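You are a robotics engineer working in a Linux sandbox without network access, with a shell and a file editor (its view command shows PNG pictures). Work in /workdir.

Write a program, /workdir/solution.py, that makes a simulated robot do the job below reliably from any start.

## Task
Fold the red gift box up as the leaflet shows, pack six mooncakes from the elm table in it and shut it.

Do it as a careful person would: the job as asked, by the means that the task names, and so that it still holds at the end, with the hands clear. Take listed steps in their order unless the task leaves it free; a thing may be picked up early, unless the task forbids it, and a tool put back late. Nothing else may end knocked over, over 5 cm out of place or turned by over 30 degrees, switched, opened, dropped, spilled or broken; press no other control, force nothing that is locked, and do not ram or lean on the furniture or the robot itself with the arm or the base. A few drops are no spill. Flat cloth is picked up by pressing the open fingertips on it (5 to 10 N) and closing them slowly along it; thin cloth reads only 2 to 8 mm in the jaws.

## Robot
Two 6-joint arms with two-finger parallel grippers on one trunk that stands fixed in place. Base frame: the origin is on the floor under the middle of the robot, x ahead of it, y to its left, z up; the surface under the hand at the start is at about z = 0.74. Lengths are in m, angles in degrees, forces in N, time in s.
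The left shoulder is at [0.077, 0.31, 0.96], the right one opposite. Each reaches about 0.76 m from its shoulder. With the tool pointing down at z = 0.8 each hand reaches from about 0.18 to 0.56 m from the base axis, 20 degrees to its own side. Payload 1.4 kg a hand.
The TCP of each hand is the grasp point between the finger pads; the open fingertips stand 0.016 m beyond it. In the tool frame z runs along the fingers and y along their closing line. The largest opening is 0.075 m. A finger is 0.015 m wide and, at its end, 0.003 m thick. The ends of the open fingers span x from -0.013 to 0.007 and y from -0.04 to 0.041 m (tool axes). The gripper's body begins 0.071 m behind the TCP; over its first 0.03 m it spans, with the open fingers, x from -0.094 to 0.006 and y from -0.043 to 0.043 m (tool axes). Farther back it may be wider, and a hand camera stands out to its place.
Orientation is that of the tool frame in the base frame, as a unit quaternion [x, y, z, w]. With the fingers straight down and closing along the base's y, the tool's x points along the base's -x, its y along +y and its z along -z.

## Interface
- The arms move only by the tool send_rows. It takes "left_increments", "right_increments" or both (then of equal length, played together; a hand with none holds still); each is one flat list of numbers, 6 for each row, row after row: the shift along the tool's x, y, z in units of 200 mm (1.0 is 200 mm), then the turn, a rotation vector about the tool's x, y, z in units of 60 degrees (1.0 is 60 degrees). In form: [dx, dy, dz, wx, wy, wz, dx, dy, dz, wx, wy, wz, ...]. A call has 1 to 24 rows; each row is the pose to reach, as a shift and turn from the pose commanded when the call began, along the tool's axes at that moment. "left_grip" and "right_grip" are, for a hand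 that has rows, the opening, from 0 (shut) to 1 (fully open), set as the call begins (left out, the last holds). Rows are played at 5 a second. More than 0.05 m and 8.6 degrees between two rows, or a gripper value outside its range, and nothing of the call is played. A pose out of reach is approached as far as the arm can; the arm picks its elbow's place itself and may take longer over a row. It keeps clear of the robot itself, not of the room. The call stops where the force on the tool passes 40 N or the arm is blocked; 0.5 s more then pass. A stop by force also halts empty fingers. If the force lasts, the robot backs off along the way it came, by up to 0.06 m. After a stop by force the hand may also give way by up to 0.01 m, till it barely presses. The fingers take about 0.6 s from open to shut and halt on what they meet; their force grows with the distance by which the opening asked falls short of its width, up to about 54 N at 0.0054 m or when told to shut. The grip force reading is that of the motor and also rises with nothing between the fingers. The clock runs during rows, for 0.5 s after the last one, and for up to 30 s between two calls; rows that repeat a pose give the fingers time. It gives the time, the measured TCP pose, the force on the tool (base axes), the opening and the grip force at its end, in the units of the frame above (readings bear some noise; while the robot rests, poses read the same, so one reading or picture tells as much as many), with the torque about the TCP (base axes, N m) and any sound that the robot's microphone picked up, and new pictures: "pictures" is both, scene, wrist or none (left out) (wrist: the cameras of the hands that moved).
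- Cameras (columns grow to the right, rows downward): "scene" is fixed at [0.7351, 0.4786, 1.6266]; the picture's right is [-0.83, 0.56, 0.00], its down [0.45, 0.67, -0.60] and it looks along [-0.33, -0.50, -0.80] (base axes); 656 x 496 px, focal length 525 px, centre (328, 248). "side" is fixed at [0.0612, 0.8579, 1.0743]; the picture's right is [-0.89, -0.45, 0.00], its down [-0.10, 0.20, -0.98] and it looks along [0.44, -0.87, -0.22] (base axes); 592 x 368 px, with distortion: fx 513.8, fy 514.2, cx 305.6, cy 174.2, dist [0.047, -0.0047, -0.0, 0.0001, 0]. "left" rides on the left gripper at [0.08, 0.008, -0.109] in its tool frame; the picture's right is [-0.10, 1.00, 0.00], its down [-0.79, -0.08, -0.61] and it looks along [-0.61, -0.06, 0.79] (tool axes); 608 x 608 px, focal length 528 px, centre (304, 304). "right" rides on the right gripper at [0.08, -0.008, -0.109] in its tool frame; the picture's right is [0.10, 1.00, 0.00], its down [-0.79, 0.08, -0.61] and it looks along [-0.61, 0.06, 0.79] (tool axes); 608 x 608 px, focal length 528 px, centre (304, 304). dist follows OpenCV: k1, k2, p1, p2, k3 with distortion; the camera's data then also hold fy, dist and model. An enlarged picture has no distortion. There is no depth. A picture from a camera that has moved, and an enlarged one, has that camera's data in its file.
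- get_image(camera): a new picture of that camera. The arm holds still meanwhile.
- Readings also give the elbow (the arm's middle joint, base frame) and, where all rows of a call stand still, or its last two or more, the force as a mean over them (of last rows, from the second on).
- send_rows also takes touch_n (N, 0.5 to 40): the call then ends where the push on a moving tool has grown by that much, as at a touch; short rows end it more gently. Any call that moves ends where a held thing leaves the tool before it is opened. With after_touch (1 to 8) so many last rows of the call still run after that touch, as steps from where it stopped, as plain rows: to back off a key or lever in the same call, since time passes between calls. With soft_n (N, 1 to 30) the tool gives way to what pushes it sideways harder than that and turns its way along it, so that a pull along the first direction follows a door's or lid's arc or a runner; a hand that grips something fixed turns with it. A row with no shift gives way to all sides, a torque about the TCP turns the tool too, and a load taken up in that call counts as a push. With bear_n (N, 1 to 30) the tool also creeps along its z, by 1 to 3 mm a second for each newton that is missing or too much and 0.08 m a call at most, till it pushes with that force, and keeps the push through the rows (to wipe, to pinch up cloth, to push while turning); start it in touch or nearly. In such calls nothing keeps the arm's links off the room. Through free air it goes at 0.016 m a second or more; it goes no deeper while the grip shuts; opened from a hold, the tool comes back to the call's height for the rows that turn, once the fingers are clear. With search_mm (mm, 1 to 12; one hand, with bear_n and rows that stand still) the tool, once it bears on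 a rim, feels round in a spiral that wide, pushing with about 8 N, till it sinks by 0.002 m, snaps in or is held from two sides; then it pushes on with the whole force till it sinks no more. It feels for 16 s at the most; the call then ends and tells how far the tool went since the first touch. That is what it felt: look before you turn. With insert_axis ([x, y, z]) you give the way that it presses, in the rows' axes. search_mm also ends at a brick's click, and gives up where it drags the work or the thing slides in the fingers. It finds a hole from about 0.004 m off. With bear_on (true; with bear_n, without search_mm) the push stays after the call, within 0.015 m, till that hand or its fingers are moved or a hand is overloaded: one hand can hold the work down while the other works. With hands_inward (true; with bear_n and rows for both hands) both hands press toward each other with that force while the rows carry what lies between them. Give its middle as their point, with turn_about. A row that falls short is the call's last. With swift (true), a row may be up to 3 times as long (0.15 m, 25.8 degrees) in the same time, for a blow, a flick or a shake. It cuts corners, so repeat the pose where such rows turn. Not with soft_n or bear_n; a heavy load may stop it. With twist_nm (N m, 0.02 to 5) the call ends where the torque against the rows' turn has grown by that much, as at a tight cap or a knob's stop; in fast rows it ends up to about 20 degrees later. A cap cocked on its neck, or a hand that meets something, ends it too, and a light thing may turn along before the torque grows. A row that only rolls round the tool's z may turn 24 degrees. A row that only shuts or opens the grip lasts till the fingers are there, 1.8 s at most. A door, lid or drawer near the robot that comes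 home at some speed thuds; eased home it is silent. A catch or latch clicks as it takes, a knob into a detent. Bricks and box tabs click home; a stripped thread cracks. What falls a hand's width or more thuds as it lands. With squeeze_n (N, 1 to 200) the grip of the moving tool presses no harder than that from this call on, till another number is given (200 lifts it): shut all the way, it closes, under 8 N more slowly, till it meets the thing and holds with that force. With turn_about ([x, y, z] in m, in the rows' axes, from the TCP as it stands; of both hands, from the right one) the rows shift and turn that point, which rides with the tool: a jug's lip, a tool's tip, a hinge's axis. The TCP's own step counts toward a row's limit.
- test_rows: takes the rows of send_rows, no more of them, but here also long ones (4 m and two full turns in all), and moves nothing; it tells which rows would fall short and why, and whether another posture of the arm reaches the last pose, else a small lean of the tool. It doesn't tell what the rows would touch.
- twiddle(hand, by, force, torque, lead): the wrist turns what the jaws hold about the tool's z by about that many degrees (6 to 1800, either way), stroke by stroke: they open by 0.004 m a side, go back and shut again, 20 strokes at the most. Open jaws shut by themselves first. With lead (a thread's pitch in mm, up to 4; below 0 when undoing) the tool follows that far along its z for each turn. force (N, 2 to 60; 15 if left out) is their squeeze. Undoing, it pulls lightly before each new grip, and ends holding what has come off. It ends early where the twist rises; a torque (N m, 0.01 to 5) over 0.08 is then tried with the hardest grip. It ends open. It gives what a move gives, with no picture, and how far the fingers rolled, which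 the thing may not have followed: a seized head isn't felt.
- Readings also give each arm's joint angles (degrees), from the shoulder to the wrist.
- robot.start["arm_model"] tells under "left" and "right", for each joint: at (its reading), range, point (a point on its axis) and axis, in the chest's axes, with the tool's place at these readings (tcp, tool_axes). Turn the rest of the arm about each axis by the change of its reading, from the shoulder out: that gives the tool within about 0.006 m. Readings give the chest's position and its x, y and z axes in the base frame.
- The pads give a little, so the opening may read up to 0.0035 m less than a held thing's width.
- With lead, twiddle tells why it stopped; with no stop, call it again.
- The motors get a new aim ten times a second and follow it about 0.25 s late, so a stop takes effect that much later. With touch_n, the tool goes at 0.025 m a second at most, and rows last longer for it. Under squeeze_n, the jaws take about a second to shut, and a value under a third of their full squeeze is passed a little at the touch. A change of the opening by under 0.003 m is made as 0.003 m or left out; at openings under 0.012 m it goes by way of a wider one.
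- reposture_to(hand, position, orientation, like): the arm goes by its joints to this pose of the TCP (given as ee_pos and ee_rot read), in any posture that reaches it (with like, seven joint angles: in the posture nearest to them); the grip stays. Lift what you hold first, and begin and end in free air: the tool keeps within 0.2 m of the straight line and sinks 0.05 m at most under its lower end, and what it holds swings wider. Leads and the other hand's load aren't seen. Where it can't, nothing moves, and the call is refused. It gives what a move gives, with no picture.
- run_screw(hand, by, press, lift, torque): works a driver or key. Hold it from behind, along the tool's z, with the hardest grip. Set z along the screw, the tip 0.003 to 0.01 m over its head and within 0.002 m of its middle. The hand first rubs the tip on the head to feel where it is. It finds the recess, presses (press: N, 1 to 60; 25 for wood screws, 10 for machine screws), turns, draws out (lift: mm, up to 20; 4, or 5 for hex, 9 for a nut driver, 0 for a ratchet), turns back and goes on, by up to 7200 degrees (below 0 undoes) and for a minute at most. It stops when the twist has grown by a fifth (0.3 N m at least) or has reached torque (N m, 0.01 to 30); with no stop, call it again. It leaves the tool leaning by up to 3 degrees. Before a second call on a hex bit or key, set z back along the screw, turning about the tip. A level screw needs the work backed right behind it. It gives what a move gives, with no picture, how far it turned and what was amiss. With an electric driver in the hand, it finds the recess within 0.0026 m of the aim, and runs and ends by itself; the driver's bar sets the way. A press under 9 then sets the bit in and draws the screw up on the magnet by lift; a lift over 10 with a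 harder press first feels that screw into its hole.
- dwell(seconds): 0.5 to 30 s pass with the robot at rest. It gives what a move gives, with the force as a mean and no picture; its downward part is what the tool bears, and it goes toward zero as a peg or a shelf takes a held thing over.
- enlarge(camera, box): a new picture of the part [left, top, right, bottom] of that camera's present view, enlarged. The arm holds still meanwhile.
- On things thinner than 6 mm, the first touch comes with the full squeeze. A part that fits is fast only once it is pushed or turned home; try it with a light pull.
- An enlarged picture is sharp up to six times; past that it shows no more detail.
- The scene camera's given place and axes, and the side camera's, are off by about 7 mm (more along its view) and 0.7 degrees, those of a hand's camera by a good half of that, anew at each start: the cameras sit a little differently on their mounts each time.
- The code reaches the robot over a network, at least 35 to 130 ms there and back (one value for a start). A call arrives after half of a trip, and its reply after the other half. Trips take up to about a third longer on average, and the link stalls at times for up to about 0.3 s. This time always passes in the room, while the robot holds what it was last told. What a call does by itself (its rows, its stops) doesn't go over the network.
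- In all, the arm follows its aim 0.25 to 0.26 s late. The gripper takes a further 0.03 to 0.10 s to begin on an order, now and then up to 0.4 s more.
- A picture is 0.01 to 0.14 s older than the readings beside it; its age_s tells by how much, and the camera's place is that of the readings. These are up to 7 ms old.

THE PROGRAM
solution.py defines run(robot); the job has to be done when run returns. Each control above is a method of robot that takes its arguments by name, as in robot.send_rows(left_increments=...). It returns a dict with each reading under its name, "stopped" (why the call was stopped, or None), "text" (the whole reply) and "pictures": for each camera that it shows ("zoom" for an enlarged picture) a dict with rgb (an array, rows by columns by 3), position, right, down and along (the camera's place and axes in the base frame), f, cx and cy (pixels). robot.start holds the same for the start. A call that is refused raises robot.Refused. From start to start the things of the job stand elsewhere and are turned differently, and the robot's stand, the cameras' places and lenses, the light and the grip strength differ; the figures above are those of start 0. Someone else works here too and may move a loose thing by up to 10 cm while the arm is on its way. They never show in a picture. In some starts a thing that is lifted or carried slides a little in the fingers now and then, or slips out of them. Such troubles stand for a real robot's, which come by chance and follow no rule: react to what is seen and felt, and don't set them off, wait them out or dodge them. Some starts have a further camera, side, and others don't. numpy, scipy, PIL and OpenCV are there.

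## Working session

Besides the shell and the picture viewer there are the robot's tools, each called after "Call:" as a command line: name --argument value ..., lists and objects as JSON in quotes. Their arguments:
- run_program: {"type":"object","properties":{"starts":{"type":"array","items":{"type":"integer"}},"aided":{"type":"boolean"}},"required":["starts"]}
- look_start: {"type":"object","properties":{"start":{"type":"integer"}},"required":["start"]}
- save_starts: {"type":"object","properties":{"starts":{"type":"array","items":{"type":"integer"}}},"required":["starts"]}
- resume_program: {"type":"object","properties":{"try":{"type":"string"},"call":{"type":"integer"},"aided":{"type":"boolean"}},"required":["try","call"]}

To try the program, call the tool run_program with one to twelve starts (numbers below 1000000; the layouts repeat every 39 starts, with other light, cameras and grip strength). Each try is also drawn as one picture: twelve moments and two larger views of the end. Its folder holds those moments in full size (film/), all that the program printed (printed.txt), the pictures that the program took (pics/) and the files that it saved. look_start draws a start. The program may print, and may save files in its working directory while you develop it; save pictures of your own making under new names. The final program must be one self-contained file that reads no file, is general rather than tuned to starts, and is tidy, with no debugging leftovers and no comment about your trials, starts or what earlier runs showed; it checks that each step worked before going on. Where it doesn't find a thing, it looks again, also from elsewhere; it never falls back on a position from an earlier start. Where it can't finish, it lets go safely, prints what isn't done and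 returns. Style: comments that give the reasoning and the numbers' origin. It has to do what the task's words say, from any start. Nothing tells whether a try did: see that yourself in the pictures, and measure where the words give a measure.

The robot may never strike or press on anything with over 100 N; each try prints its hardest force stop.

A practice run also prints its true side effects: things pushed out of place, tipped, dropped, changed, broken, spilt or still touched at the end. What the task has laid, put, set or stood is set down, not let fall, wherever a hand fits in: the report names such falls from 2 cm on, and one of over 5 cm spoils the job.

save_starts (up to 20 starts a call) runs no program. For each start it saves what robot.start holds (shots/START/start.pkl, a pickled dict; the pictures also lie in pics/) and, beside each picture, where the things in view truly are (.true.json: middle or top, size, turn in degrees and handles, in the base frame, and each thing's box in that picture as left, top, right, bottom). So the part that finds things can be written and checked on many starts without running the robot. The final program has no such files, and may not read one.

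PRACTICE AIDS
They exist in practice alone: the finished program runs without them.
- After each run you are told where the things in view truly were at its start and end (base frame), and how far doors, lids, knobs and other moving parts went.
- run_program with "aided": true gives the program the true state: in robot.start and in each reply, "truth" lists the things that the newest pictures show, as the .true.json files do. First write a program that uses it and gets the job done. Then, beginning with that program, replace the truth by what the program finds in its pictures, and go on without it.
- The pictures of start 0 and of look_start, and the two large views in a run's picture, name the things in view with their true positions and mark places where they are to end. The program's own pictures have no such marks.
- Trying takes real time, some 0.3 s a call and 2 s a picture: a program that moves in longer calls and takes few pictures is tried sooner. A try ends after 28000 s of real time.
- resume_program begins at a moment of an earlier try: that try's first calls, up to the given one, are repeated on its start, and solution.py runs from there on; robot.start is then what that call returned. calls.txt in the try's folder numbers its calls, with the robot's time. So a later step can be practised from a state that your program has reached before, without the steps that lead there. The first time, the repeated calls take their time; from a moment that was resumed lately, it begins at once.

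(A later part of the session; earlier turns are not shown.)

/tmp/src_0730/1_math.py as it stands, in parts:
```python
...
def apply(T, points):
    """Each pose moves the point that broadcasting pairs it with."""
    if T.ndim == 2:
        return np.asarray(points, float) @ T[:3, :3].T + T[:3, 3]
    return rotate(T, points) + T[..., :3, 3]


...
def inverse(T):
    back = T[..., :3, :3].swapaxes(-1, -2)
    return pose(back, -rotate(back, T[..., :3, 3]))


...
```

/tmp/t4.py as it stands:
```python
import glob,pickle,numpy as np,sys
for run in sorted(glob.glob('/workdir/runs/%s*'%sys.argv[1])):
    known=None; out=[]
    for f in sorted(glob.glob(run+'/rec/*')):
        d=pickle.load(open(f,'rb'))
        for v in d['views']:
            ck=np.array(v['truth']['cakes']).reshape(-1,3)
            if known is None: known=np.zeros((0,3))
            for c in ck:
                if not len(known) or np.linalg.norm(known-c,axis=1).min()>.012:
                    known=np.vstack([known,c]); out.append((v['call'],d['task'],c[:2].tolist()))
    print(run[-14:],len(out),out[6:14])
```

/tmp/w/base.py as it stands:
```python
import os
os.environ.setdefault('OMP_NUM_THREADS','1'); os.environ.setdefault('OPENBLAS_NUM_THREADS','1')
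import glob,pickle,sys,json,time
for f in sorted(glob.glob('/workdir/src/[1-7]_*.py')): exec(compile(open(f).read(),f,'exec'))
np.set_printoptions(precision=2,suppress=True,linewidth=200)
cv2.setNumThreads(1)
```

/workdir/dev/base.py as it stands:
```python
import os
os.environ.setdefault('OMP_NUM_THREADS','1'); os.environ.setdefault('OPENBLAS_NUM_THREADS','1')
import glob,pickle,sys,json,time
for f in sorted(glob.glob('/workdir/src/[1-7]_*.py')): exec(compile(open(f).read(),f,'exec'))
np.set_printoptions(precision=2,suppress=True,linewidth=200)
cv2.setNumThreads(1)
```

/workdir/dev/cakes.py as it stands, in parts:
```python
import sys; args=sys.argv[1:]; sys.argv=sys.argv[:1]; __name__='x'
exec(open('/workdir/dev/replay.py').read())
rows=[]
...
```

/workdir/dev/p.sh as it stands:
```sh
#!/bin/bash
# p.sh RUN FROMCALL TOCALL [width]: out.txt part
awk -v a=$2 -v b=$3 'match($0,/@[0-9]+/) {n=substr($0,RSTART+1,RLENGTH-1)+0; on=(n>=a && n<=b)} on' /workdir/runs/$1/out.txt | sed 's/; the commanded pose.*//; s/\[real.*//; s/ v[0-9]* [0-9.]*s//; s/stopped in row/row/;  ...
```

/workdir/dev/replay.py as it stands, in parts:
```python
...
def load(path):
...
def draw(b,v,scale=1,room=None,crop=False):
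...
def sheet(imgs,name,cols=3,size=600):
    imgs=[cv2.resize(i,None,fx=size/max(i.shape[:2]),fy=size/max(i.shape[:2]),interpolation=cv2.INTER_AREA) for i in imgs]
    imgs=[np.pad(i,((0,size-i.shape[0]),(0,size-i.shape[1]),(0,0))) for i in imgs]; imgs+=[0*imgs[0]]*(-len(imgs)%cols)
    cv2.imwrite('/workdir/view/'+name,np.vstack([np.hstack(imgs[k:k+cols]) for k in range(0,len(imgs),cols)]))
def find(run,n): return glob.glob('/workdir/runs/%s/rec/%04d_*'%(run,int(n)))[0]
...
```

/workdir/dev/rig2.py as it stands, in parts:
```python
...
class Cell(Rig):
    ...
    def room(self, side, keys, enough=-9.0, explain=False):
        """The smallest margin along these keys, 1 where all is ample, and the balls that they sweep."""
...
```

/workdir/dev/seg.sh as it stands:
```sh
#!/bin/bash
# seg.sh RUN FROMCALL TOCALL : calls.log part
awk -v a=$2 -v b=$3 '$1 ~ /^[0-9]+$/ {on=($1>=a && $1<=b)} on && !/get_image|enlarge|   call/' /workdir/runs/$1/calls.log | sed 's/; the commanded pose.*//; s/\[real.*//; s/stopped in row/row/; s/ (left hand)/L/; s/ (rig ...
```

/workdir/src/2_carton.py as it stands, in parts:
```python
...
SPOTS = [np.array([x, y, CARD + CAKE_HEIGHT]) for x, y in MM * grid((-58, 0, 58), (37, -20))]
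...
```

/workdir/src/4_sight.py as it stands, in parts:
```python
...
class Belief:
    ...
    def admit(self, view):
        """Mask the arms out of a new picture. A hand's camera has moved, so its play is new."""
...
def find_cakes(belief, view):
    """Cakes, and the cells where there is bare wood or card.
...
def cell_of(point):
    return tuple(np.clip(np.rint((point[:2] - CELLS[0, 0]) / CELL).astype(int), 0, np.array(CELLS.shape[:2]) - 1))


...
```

```bash
cd /workdir; dev/p.sh 095_start40 440 620 | cut -c1-210; dev/seg.sh 095_start40 457 515 200; python3 /tmp/t4.py 095_start40
```

```text
 look@442 t=807 B(0.420,0.061,171) ba11 li12 fl71 beN86 beF79 wN85 wF86 | err(8,-3,0.2) cakes 2+3
c4@442 0.71 right (30, 195) (30, 225) [653 -283]->[423 81] 
 look@456 t=833 B(0.420,0.062,171) ba11 li12 fl71 beN86 beF79 wN85 wF86 | err(8,-3,0.2) cakes 1+4
MoveCake@456 1.03 left (40, 195) (40, 120) [675 342]->[524 295] 
 look@468 t=861 B(0.420,0.062,171) ba11 li12 fl71 beN86 beF79 wN85 wF86 | err(8,-3,0.2) cakes 1+4
c5@468 0.77 left (18, 195) (18, 225) [524 295]->[357 34] 
 TROUBLE@472 the left jaws don't hold what they should in ['do:2394', 'pinch:1189', 'check_grip:1194']
 look@478 t=880 B(0.420,0.062,171) ba11 li12 fl71 beN86 beF79 wN85 wF86 | err(8,-3,0.2) cakes 1+4
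MoveCake@478 1.04 left (30, 180) (30, 240) [615 287]->[524 295] 
 look@490 t=906 B(0.420,0.062,171) ba11 li12 fl71 beN86 beF79 wN85 wF86 | err(8,-4,0.2) cakes 1+4
c5@490 1.02 left (8, 210) (8, 210) [524 295]->[357 34] 
 look@515 t=940 B(0.419,0.061,171) ba11 li12 fl71 beN86 beF79 wN85 wF86 | err(9,-3,0.2) cakes 0+5
 look@531 t=954 B(0.418,0.061,171) ba11 li12 fl71 beN86 beF79 wN85 wF86 | err(9,-3,0.2) cakes 0+5
 look@547 t=970 B(0.418,0.061,171) ba11 li12 fl71 beN86 beF79 wN85 wF86 | err(10,-3,0.2) cakes 0+5
 look@563 t=985 B(0.418,0.061,171) ba11 li12 fl71 beN86 beF79 wN85 wF86 | err(10,-3,0.2) cakes 0+5
 look@579 t=1000 B(0.417,0.061,171) ba11 li12 fl71 beN86 beF79 wN85 wF86 | err(10,-2,0.2) cakes 0+5
 look@595 t=1014 B(0.417,0.060,171) ba11 li12 fl71 beN86 beF79 wN85 wF86 | err(10,-2,0.2) cakes 0+5
END
[sim 1014 calls 595 real 1423 cpu 105 rss 609]
457 844 l[12] [-172 -308 83] w68 F[4 1 -0] B(-8,3,-0) 
459 846 l[9] [-217 -316 13] w68 F[1 1 1] B(-8,3,-0) 
460 850 l[9] [-215 -317 9] w45 F[0 1 1] B(-8,3,-0) 
461 854 l[20] [-70 -241 14] w45 F[-1 0 -0] B(-8,3,-0) 
462 855 l[2] [-72 -245 14] w45 F[0 1 -0] B(-8,3,-0) 
463 857 l[3] [-72 -245 14] w54 F[-1 1 0] B(-8,3,-0) 
464 858 l[4] [-69 -243 64] w54 F[2 0 -1] B(-8,3,-0) 
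465 861 l[10] [187 -162 242] w75 F[-1 -1 1] B(-8,3,-0) 
## look@468 t=861 v3 1.2s B(0.420,0.062,171) fr89 ri82 in97 ba11 li12 fl71 sN89 sF88 feN90 feF90 beN86 beF79 wN85 wF86 | err(8,-3,0.2) cakes 1+4
## c5@468 0.77 left (18, 195) (18, 225) [524 295]->[357 34] 
469 866 l[10] [-47 -245 93] w68 F[0 0 1] B(-8,3,-0) 
471 869 l[9] [-71 -255 12] w68 F[-0 1 1] B(-8,3,-0) 
472 875 l[9] [-71 -255 11] w0 F[0 1 -1] B(-8,3,-0) 
## TROUBLE@472 the left jaws don't hold what they should in ['do:2394', 'pinch:1189', 'check_grip:1194']
473 876 l[3] [-73 -255 13] w24 F[1 1 -0] B(-8,3,-0) 
474 878 l[4] [-56 -249 66] w24 F[-4 -1 -0] B(-8,3,-0) 
475 880 l[10] [186 -161 244] w75 F[0 1 1] B(-8,3,-0) 
## look@478 t=880 v3 1.1s B(0.420,0.062,171) fr89 ri82 in97 ba11 li12 fl71 sN89 sF88 feN90 feF90 beN86 beF79 wN85 wF86 | err(8,-3,0.2) cakes 1+4
## MoveCake@478 1.04 left (30, 180) (30, 240) [615 287]->[524 295] 
479 889 l[11] [-128 -250 89] w68 F[2 -0 0] B(-8,3,-0) 
481 892 l[9] [-162 -254 12] w68 F[4 1 1] B(-8,3,-0) 
482 895 l[9] [-162 -255 10] w46 F[-0 0 -1] B(-8,3,-0) 
483 898 l[12] [-70 -251 17] w46 F[-4 -1 -1] B(-8,3,-0) 
484 900 l[2] [-69 -250 11] w46 F[-2 -0 -0] B(-8,3,-0) 
485 901 l[3] [-70 -251 11] w54 F[-1 0 0] B(-8,3,-0) 
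486 902 l[4] [-68 -250 63] w54 F[-0 -0 -1] B(-8,3,-0) 
487 906 l[16] [186 -161 240] w75 F[-1 -0 0] B(-8,3,-0) 
## look@490 t=906 v3 1.1s B(0.420,0.062,171) fr89 ri82 in97 ba11 li12 fl71 sN89 sF88 feN90 feF90 beN86 beF79 wN85 wF86 | err(8,-4,0.2) cakes 1+4
## c5@490 1.02 left (8, 210) (8, 210) [524 295]->[357 34] 
491 912 l[12] [-57 -242 98] w68 F[0 -0 0] B(-8,4,-0) 
493 914 l[9] [-70 -245 11] w68 F[-1 -0 1] B(-8,4,-0) 
494 918 l[9] [-69 -246 9] w45 F[1 -0 1] B(-8,4,-0) 
495 922 l[19] [54 37 57] w45 F[-1 1 -1] B(-8,4,-0) 
## glance ('left',) err(7,-3,0.1) (np.float64(63.84036721470237), np.float64(65.82424097618089))
497 924 l[6] [57 37 18] w45 F[-0 -1 1] B(-7,3,-0) 
498 926 l[3] [56 37 17] w54 F[-0 -0 -0] B(-7,3,-0) 
499 927 l[4] [59 36 67] w54 F[0 0 -1] B(-7,3,-0) 
500 930 l[13] [190 -161 243] w75 F[0 -0 0] B(-7,3,-0) 
504 933 l[6] [226 -84 309] w75 F[0 -1 -1] r[6] [159 344 241] w75 F[-0 0 1] B(-7,3,-0) 
508 937 l[8] [198 -244 243] w75 F[0 0 0] r[8] [111 332 237] w75 F[2 0 -1] B(-8,3,-0) 
512 940 l[4] [140 -249 240] w75 F[2 -0 -1] r[4] [121 264 240] w75 F[-1 0 0] B(-9,3,-0) 
## look@515 t=940 v12 4.6s B(0.419,0.061,171) fr89 ri82 in97 ba11 li12 fl71 sN89 sF88 feN90 feF90 beN86 beF79 wN85 wF86 | err(9,-3,0.2) cakes 0+5
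ns/095_start40 23 [(115, 'Carry', [-0.821, 0.245]), (116, 'Carry', [-0.817, 0.221]), (117, 'Carry', [-0.814, 0.196]), (119, 'Carry', [-1.324, 0.299]), (126, 'Carry', [-0.915, 0.393]), (203, 'CreaseRim', [0.547, -0.308]), (408, 'cake 1', [0.485, 0.011]), (413, 'cake 1', [0.482, 0.011])]
```

```bash
cd /workdir; dev/p.sh 095_start40 0 130 | cut -c1-210; cat /tmp/t4.py; ls runs/095_start40; cat runs/095_start40/printed.txt | head -30
```

```text
 calibrate@20 t=26 B(0.494,0.069,203) | err(-1,-3,-0.3) cakes 5+0
RaiseSides@20 1.00 right ((30, 30), 55, 0.03, 30, -1) (-0.045, 5, 150, 90) 
 call 24 ['row 12 (row 12: the arm would meet the other arm; short by 0.01 m and 1.0 degrees)'] 
 TROUBLE@24 row 12 (row 12: the arm would meet the other arm; short by 0.01 m and 1.0 degrees) in ['do:1710', 'approach:1468', 'take_hold:1626']
 call 26 ['row 1 (row 1: the arm would meet the other arm; short by 0.014 m and 0.0 degrees)'] 
 call 27 ['row 1 (row 1: the arm would meet the other arm; short by 0.015 m and 0.0 degrees)'] 
 look@34 t=52 B(0.489,0.069,204) | err(0,-3,-0.4) cakes 5+0
RaiseSides@34 0.96 right ((30, 30), 55, 0, 30, -1) (-0.045, 20, 90, 0) 
 look@61 t=104 B(0.491,0.067,205) sN52 sF29 | err(0,-3,-0.2) cakes 5+0
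sN@61 0.65 left (0.045, -35, 1) 
 look@74 t=130 B(0.491,0.058,204) sN86 sF29 feN-9 beN-9 | err(1,-3,-0.4) cakes 5+0
sF@74 0.93 left (0, 35, -1) 
 look@90 t=162 B(0.500,0.058,203) sN86 sF88 feN-9 feF-13 beN-9 beF-13 | err(1,-3,-0.1) cakes 5+0
beN@90 1.03 right (147, 0, 1, 0) (-0.135, 0, 180, 0) 
 look@106 t=198 B(0.500,0.059,203) sN86 sF88 feN-9 feF-13 beN86 beF-13 | err(0,-3,0.0) cakes 5+0
Carry@106 1.03 right (('side', 1), 0, 0, -1) -> (0.42,0.03,172) 
 call 111 thud, thud
 look@117 t=214 B(0.429,0.029,172) sN86 sF88 feN-9 feF-13 beN86 beF-13 | err(2,-2,-0.1) cakes 5+0
Carry@117 1.05 left (('side', 1), 0, 0, 1) -> (0.42,0.00,172) 
 look@128 t=229 B(0.428,0.001,172) sN86 sF88 feN-9 feF-13 beN86 beF-13 | err(2,-2,0.1) cakes 5+0
beF@128 0.84 right (147, 12, 1, 0) (-0.135, 30, 90, 180) 
import glob,pickle,numpy as np,sys
for run in sorted(glob.glob('/workdir/runs/%s*'%sys.argv[1])):
    known=None; out=[]
    for f in sorted(glob.glob(run+'/rec/*')):
        d=pickle.load(open(f,'rb'))
        for v in d['views']:
            ck=np.array(v['truth']['cakes']).reshape(-1,3)
            if known is None: known=np.zeros((0,3))
            for c in ck:
                if not len(known) or np.linalg.norm(known-c,axis=1).min()>.012:
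                    known=np.vstack([known,c]); out.append((v['call'],d['task'],c[:2].tolist()))
    print(run[-14:],len(out),out[6:14])
calls.log
calls.txt
cp
film
film.png
out.txt
pics
printed.txt
rec
solution.py
RaiseSides: row 12 (row 12: the arm would meet the other arm; short by 0.01 m and 1.0 degrees)
cake 5: the left jaws don't hold what they should
cake 6: no way is free
cake 6: no way is free
cake 6: no way is free
cake 6: no way is free
cake 6: no way is free
Not done: cake 6 doesn't work out.
```

```bash
cd /workdir; cat dev/cp.py; cat dev/replay.py; python3 - <<'E'
import pickle,numpy as np,cv2
d=pickle.load(open('runs/095_start40/rec/0020_calibrate.pkl','rb'))
print(d['room'])
ims=[]
for v in d['views']:
    print(v['call'],v['name'],np.round(v['truth']['cakes'],3).tolist())
    ims.append(cv2.resize(cv2.imdecode(v['png'],1)[...,::-1],(500,420)))
ims=ims[:3]+ims[4:10]
while len(ims)%3: ims.append(0*ims[0])
cv2.imwrite('view/a.png',np.vstack([np.hstack(ims[i:i+3]) for i in range(0,len(ims),3)]))
E
```

```text
# offline cell from a checkpoint: c=cell_at('093_start30',376)
import sys
_a=sys.argv; sys.argv=[_a[0]]
_src=open('/workdir/dev/mock.py').read().replace("if __name__=='__main__':","if False:")
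exec(_src); sys.argv=_a
def cell_at(run,n):
    cp=pickle.load(open(f'/workdir/runs/{run}/cp/{n}.pkl','rb')); start=cp['start']
    c=Cell.__new__(Cell); r=Fake.__new__(Fake); r.start=start; r.t=r.calls=r.pics=0; c.robot=r
    chest=pose(np.transpose(start["chest axes"]),start["chest position"])
    c.hands={s:Hand(s,Chain(start["arm_model"][s],chest),start) for s in SIDES}
    for s in SIDES: vars(c.hands[s]).update(cp['hands'][s])
    r.T={s:c.hands[s].read.copy() for s in SIDES}; r.w={s:c.hands[s].width for s in SIDES}
    c.belief,c.room=Belief(),Room(); c.belief.x,c.belief.P=cp['x'],cp['P']; vars(c.belief).update(cp.get('belief',{})); vars(c.room).update(cp['room']); vars(c).update(cp['rest']); c.scene=View(cp['scene'],c.hands,'scene')
    return c
exec(open('/workdir/dev/base.py').read())
def sn(n): return n if isinstance(n,str) else ''.join(w[0] for w in n[0].split())+'NF'[n[1]<0]
AB={n:(n[:2] if isinstance(n,str) else sn(n)) for n in CREASES}
def fs(f): return ' '.join('%s%.0f'%(AB[n],f[n]) for n in CREASES if abs(f.get(n,0))>1.5)
def load(path):
    d=pickle.load(open(path,'rb')); start=d['start']; chest=pose(np.transpose(start["chest axes"]),start["chest position"])
    ch={s:Chain(start['arm_model'][s],chest) for s in SIDES}; views=[]
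    for r in d['views']:
        hands={s:Hand(s,ch[s],start) for s in SIDES}
        for s in SIDES: vars(hands[s]).update(r['hands'][s])
        v=View(dict(r['picture'],rgb=cv2.imdecode(r['png'],1)),hands,r['name']); v.raw=r; views.append(v)
    def belief(k):
        b=Belief(); b.x,b.P=(a.copy() for a in d[k]); return b
    room=Room(); vars(room).update(d['room'])
    return d,views,belief('before'),belief('after'),room
def draw(b,v,scale=1,room=None,crop=False):
    img=cv2.resize(v.rgb[...,::-1],None,fx=scale,fy=scale); cam=b.camera(v)[0]
    m=cv2.resize(v.free,None,fx=scale,fy=scale,interpolation=cv2.INTER_NEAREST)==0; img[m]=(img[m]*.7+np.array([60,0,0])).astype(np.uint8)
    _,pts,tg,shown=card_edges(cam[:3,3],b.motions(),slice(None))
    val,w=v.agreement(apply(inverse(cam),pts),tg@cam[:3,:3],.003)
    for p,s,a,ww in zip(v.project(cam,pts),shown,val,w):
        if s and ww>0 and abs(p).max()<2000: cv2.circle(img,tuple(((p+.5)*scale-.5).round().astype(int).tolist()),2,(0,255,0) if a>.4 else (255,255,0),-1)
    if room:
        for c in room.all_cakes(b.box):
            p=v.project(cam,c)
            if abs(p).max()<2000: cv2.drawMarker(img,tuple((p*scale).astype(int).tolist()),(255,0,255),cv2.MARKER_CROSS,14,2)
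    return img
def sheet(imgs,name,cols=3,size=600):
    imgs=[cv2.resize(i,None,fx=size/max(i.shape[:2]),fy=size/max(i.shape[:2]),interpolation=cv2.INTER_AREA) for i in imgs]
    imgs=[np.pad(i,((0,size-i.shape[0]),(0,size-i.shape[1]),(0,0))) for i in imgs]; imgs+=[0*imgs[0]]*(-len(imgs)%cols)
    cv2.imwrite('/workdir/view/'+name,np.vstack([np.hstack(imgs[k:k+cols]) for k in range(0,len(imgs),cols)]))
def find(run,n): return glob.glob('/workdir/runs/%s/rec/%04d_*'%(run,int(n)))[0]
if __name__=='__main__':
    imgs=[]
    for n in sys.argv[2:]:
        d,views,b0,b1,room=load(find(sys.argv[1],n)); print(n,d['task'],'before',fs(b0.folds),'\n after',fs(b1.folds),'\n truth',fs(views[-1].raw['truth']['now']))
        for v in views:
            x=b1.x.copy(),b1.P.copy(); b1.admit(v); b1.x,b1.P=x
            imgs.append(draw(b1,v,1,room))
    sheet(imgs,'a.png',min(3,len(imgs)))
{'edge': np.float64(0.3200000000000002), 'end': -0.43, 'leaflet': array([[ 0.77 , -0.192,  0.749],
       [ 0.77 , -0.178,  0.755],
       [ 0.77 , -0.164,  0.752],
       [ 0.77 , -0.15 ,  0.749],
       [ 0.77 , -0.136,  0.746],
       [ 0.78 , -0.192,  0.764],
       [ 0.78 , -0.178,  0.77 ],
       [ 0.78 , -0.164,  0.767],
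       [ 0.78 , -0.15 ,  0.764],
       [ 0.78 , -0.136,  0.761],
       [ 0.79 , -0.206,  0.749],
       [ 0.79 , -0.192,  0.779],
       [ 0.79 , -0.178,  0.785],
       [ 0.79 , -0.164,  0.782],
       [ 0.79 , -0.15 ,  0.779],
       [ 0.79 , -0.136,  0.776],
       [ 0.79 , -0.066,  0.746],
       [ 0.79 , -0.052,  0.749]]), 'loose': [array([0.37928358, 0.31469154, 0.766     ]), array([0.5307979 , 0.29585302, 0.766     ]), array([ 0.53773279, -0.27202429,  0.766     ]), array([ 0.65898603, -0.28335729,  0.766     ]), array([0.6750988 , 0.34196627, 0.766     ])], 'packed': [], 'vacated': []}
2 scene [[0.676, 0.338, 0.753], [0.532, 0.292, 0.753], [0.38, 0.31, 0.753], [0.54, -0.277, 0.753], [0.661, -0.288, 0.753], [0.375, -0.226, 0.753]]
3 left [[0.676, 0.338, 0.753], [0.532, 0.292, 0.753], [0.38, 0.31, 0.753], [0.54, -0.277, 0.753], [0.661, -0.288, 0.753], [0.375, -0.226, 0.753]]
4 right [[0.676, 0.338, 0.753], [0.532, 0.292, 0.753], [0.38, 0.31, 0.753], [0.54, -0.277, 0.753], [0.661, -0.288, 0.753], [0.375, -0.226, 0.753]]
5 scene [[0.676, 0.338, 0.753], [0.532, 0.292, 0.753], [0.38, 0.31, 0.753], [0.54, -0.277, 0.753], [0.661, -0.288, 0.753], [0.375, -0.226, 0.753]]
7 left [[0.676, 0.338, 0.753], [0.532, 0.292, 0.753], [0.38, 0.31, 0.753], [0.54, -0.277, 0.753], [0.661, -0.288, 0.753], [0.375, -0.226, 0.753]]
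9 left [[0.676, 0.338, 0.753], [0.532, 0.292, 0.753], [0.38, 0.31, 0.753], [0.54, -0.277, 0.753], [0.661, -0.288, 0.753], [0.375, -0.226, 0.753]]
11 left [[0.676, 0.338, 0.753], [0.532, 0.292, 0.753], [0.38, 0.31, 0.753], [0.54, -0.277, 0.753], [0.661, -0.288, 0.753], [0.375, -0.226, 0.753]]
14 right [[0.676, 0.338, 0.753], [0.532, 0.292, 0.753], [0.38, 0.31, 0.753], [0.54, -0.277, 0.753], [0.661, -0.288, 0.753], [0.375, -0.226, 0.753]]
16 right [[0.676, 0.338, 0.753], [0.532, 0.292, 0.753], [0.38, 0.31, 0.753], [0.54, -0.277, 0.753], [0.661, -0.288, 0.753], [0.375, -0.226, 0.753]]
18 right [[0.676, 0.338, 0.753], [0.532, 0.292, 0.753], [0.38, 0.31, 0.753], [0.54, -0.277, 0.753], [0.661, -0.288, 0.753], [0.375, -0.226, 0.753]]
20 scene [[0.676, 0.338, 0.753], [0.532, 0.292, 0.753], [0.38, 0.31, 0.753], [0.54, -0.277, 0.753], [0.661, -0.288, 0.753], [0.375, -0.226, 0.753]]
```

View /workdir/view/a.png

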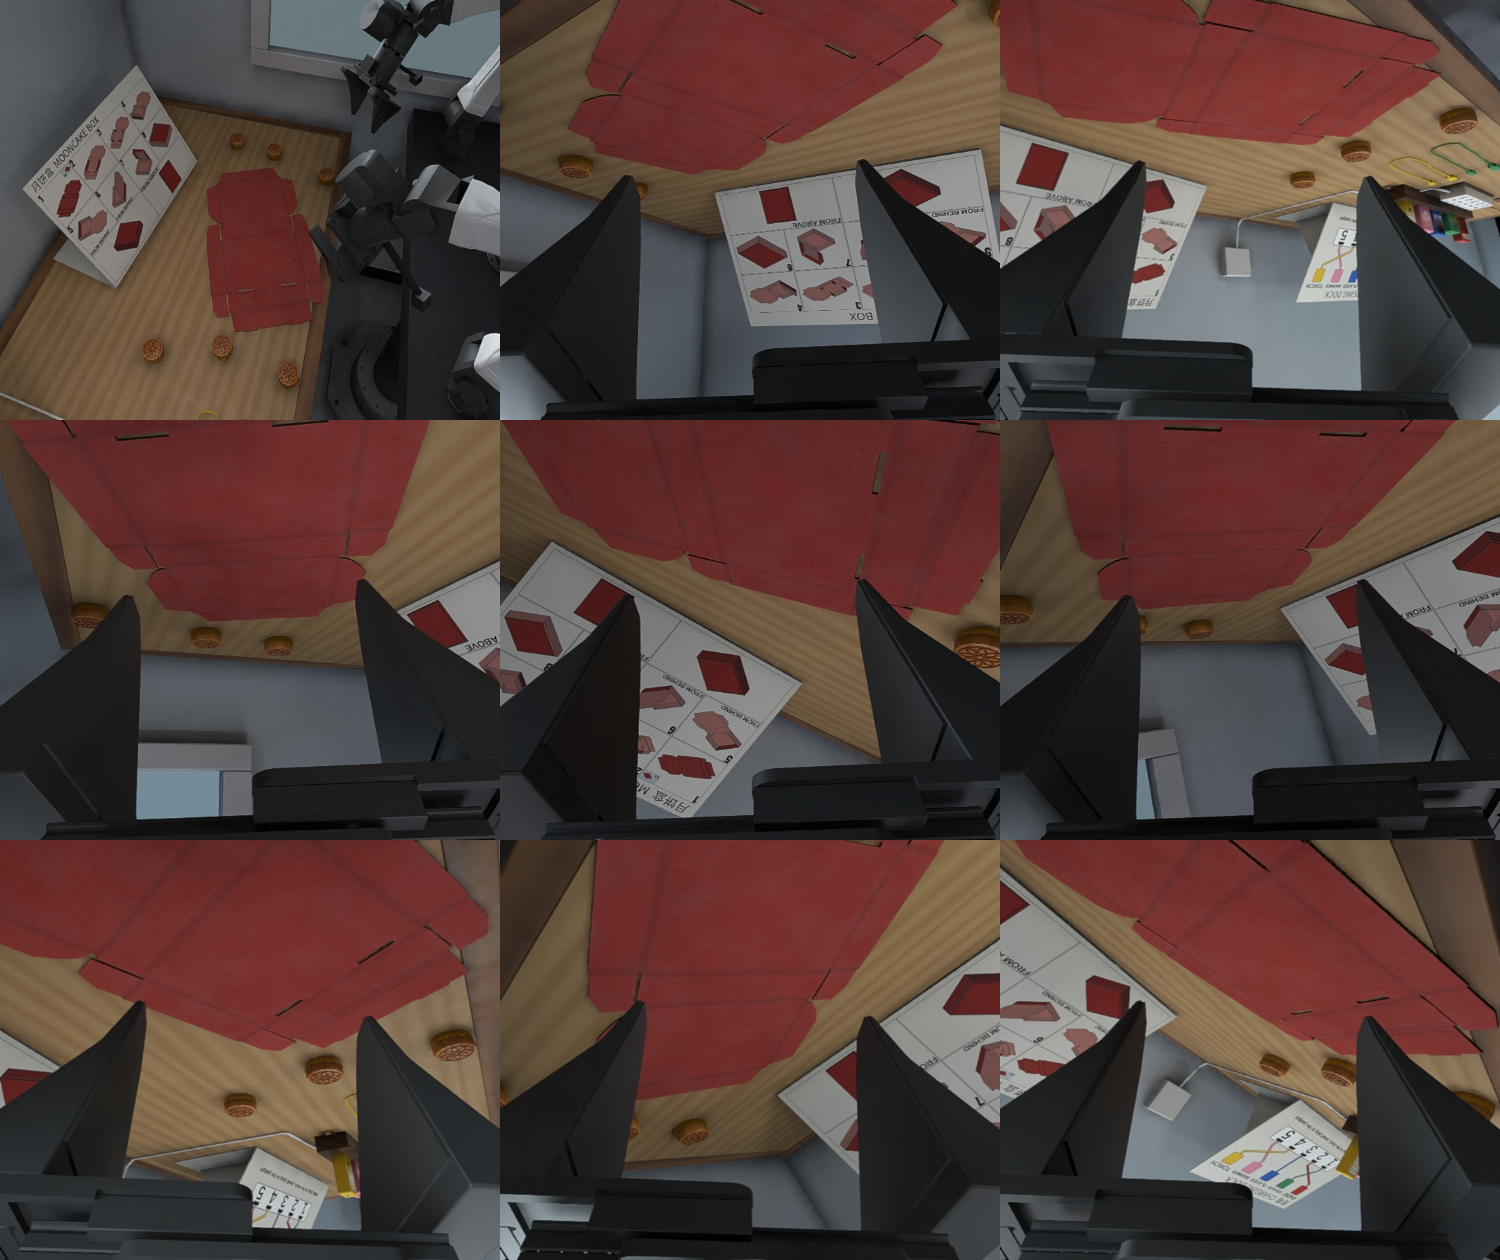

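```bash
cd /workdir; cat > /tmp/ck.py <<'E'
import sys
_a=sys.argv; sys.argv=['x']
exec(open('/workdir/dev/replay.py').read().replace("if __name__=='__main__':","if False:"))
imgs=[]
for spec in _a[1:]:
    run,n=spec.split(':'); d,views,b0,b1,room=load(find(run,n))
    print(spec,'loose',(np.reshape(room.loose,(-1,3))[:,:2]*1000).round().tolist(),'packed',len(room.packed))
    T=np.reshape(views[0].raw['truth']['cakes'],(-1,3)); print('  true',(apply(inverse(b1.box),T)*1000).round().tolist())
    for v in views[:3]:
        x=b1.x.copy(),b1.P.copy(); b1.admit(v); b1.x,b1.P=x
        f,bare=find_cakes(b1,v); print('  ',v.raw['name'],(apply(inverse(b1.box),np.reshape(f,(-1,3)))[:,:2]*1000).round().tolist(),'bare spots',[k for k,s in enumerate(SPOTS) if bare[cell_of(apply(b1.box,s))]])
        imgs.append(draw(b1,v,1,room))
sheet(imgs,'a.png',3,480)
E
python3 /tmp/ck.py 095_start43:481 095_start54:414 095_start42:476 095_start54:504
```

```text
095_start43:481 loose [[303.0, 3.0]] packed 4
  true [[-74.0, 27.0, 16.0], [-68.0, -26.0, 16.0], [-12.0, 33.0, 16.0], [-9.0, -25.0, 16.0], [46.0, 32.0, 16.0], [47.0, -28.0, 16.0]]
   scene [[58.0, 36.0], [59.0, -13.0], [0.0, 36.0], [3.0, -13.0]] bare spots []
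   left [[-68.0, -8.0], [-74.0, 32.0]] bare spots [5]
   right [[54.0, -2.0], [-4.0, 32.0], [-3.0, -24.0], [-64.0, 13.0], [-63.0, -24.0]] bare spots []
095_start54:414 loose [[369.0, 14.0], [542.0, -402.0]] packed 4
  true [[-69.0, 45.0, 16.0], [-64.0, -13.0, 16.0], [-12.0, 42.0, 16.0], [-10.0, -18.0, 16.0], [49.0, 40.0, 16.0], [-177.0, 428.0, 13.0]]
   scene [] bare spots [4, 5]
   left [[-12.0, 35.0], [-12.0, -14.0], [-63.0, 39.0], [-57.0, -11.0]] bare spots [5]
   right [[-10.0, 31.0], [-7.0, -29.0], [-61.0, 23.0], [-62.0, -25.0]] bare spots [5]
095_start42:476 loose [[556.0, 161.0]] packed 6
  true [[-69.0, 37.0, 16.0], [-69.0, -16.0, 16.0], [-12.0, 35.0, 16.0], [-6.0, -21.0, 16.0], [47.0, 32.0, 16.0], [47.0, -22.0, 16.0]]
   scene [[56.0, -22.0], [7.0, -19.0]] bare spots [2, 4]
   left [[49.0, 34.0], [47.0, -16.0], [-8.0, 36.0], [-0.0, -15.0], [-64.0, 39.0], [-64.0, -11.0]] bare spots []
   right [[-118.0, -120.0]] bare spots [3, 4]
095_start54:504 loose [] packed 3
  true [[-77.0, 10.0, 16.0], [-64.0, -36.0, 16.0], [-17.0, 11.0, 16.0], [-10.0, -37.0, 16.0], [56.0, 9.0, 16.0], [49.0, -38.0, 16.0]]
   scene [[-4.0, -31.0], [-61.0, -29.0]] bare spots [0, 2]
   left [[58.0, 7.0], [-12.0, 5.0], [-64.0, -17.0]] bare spots [0, 2]
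   right [] bare spots [0, 3, 5]
```

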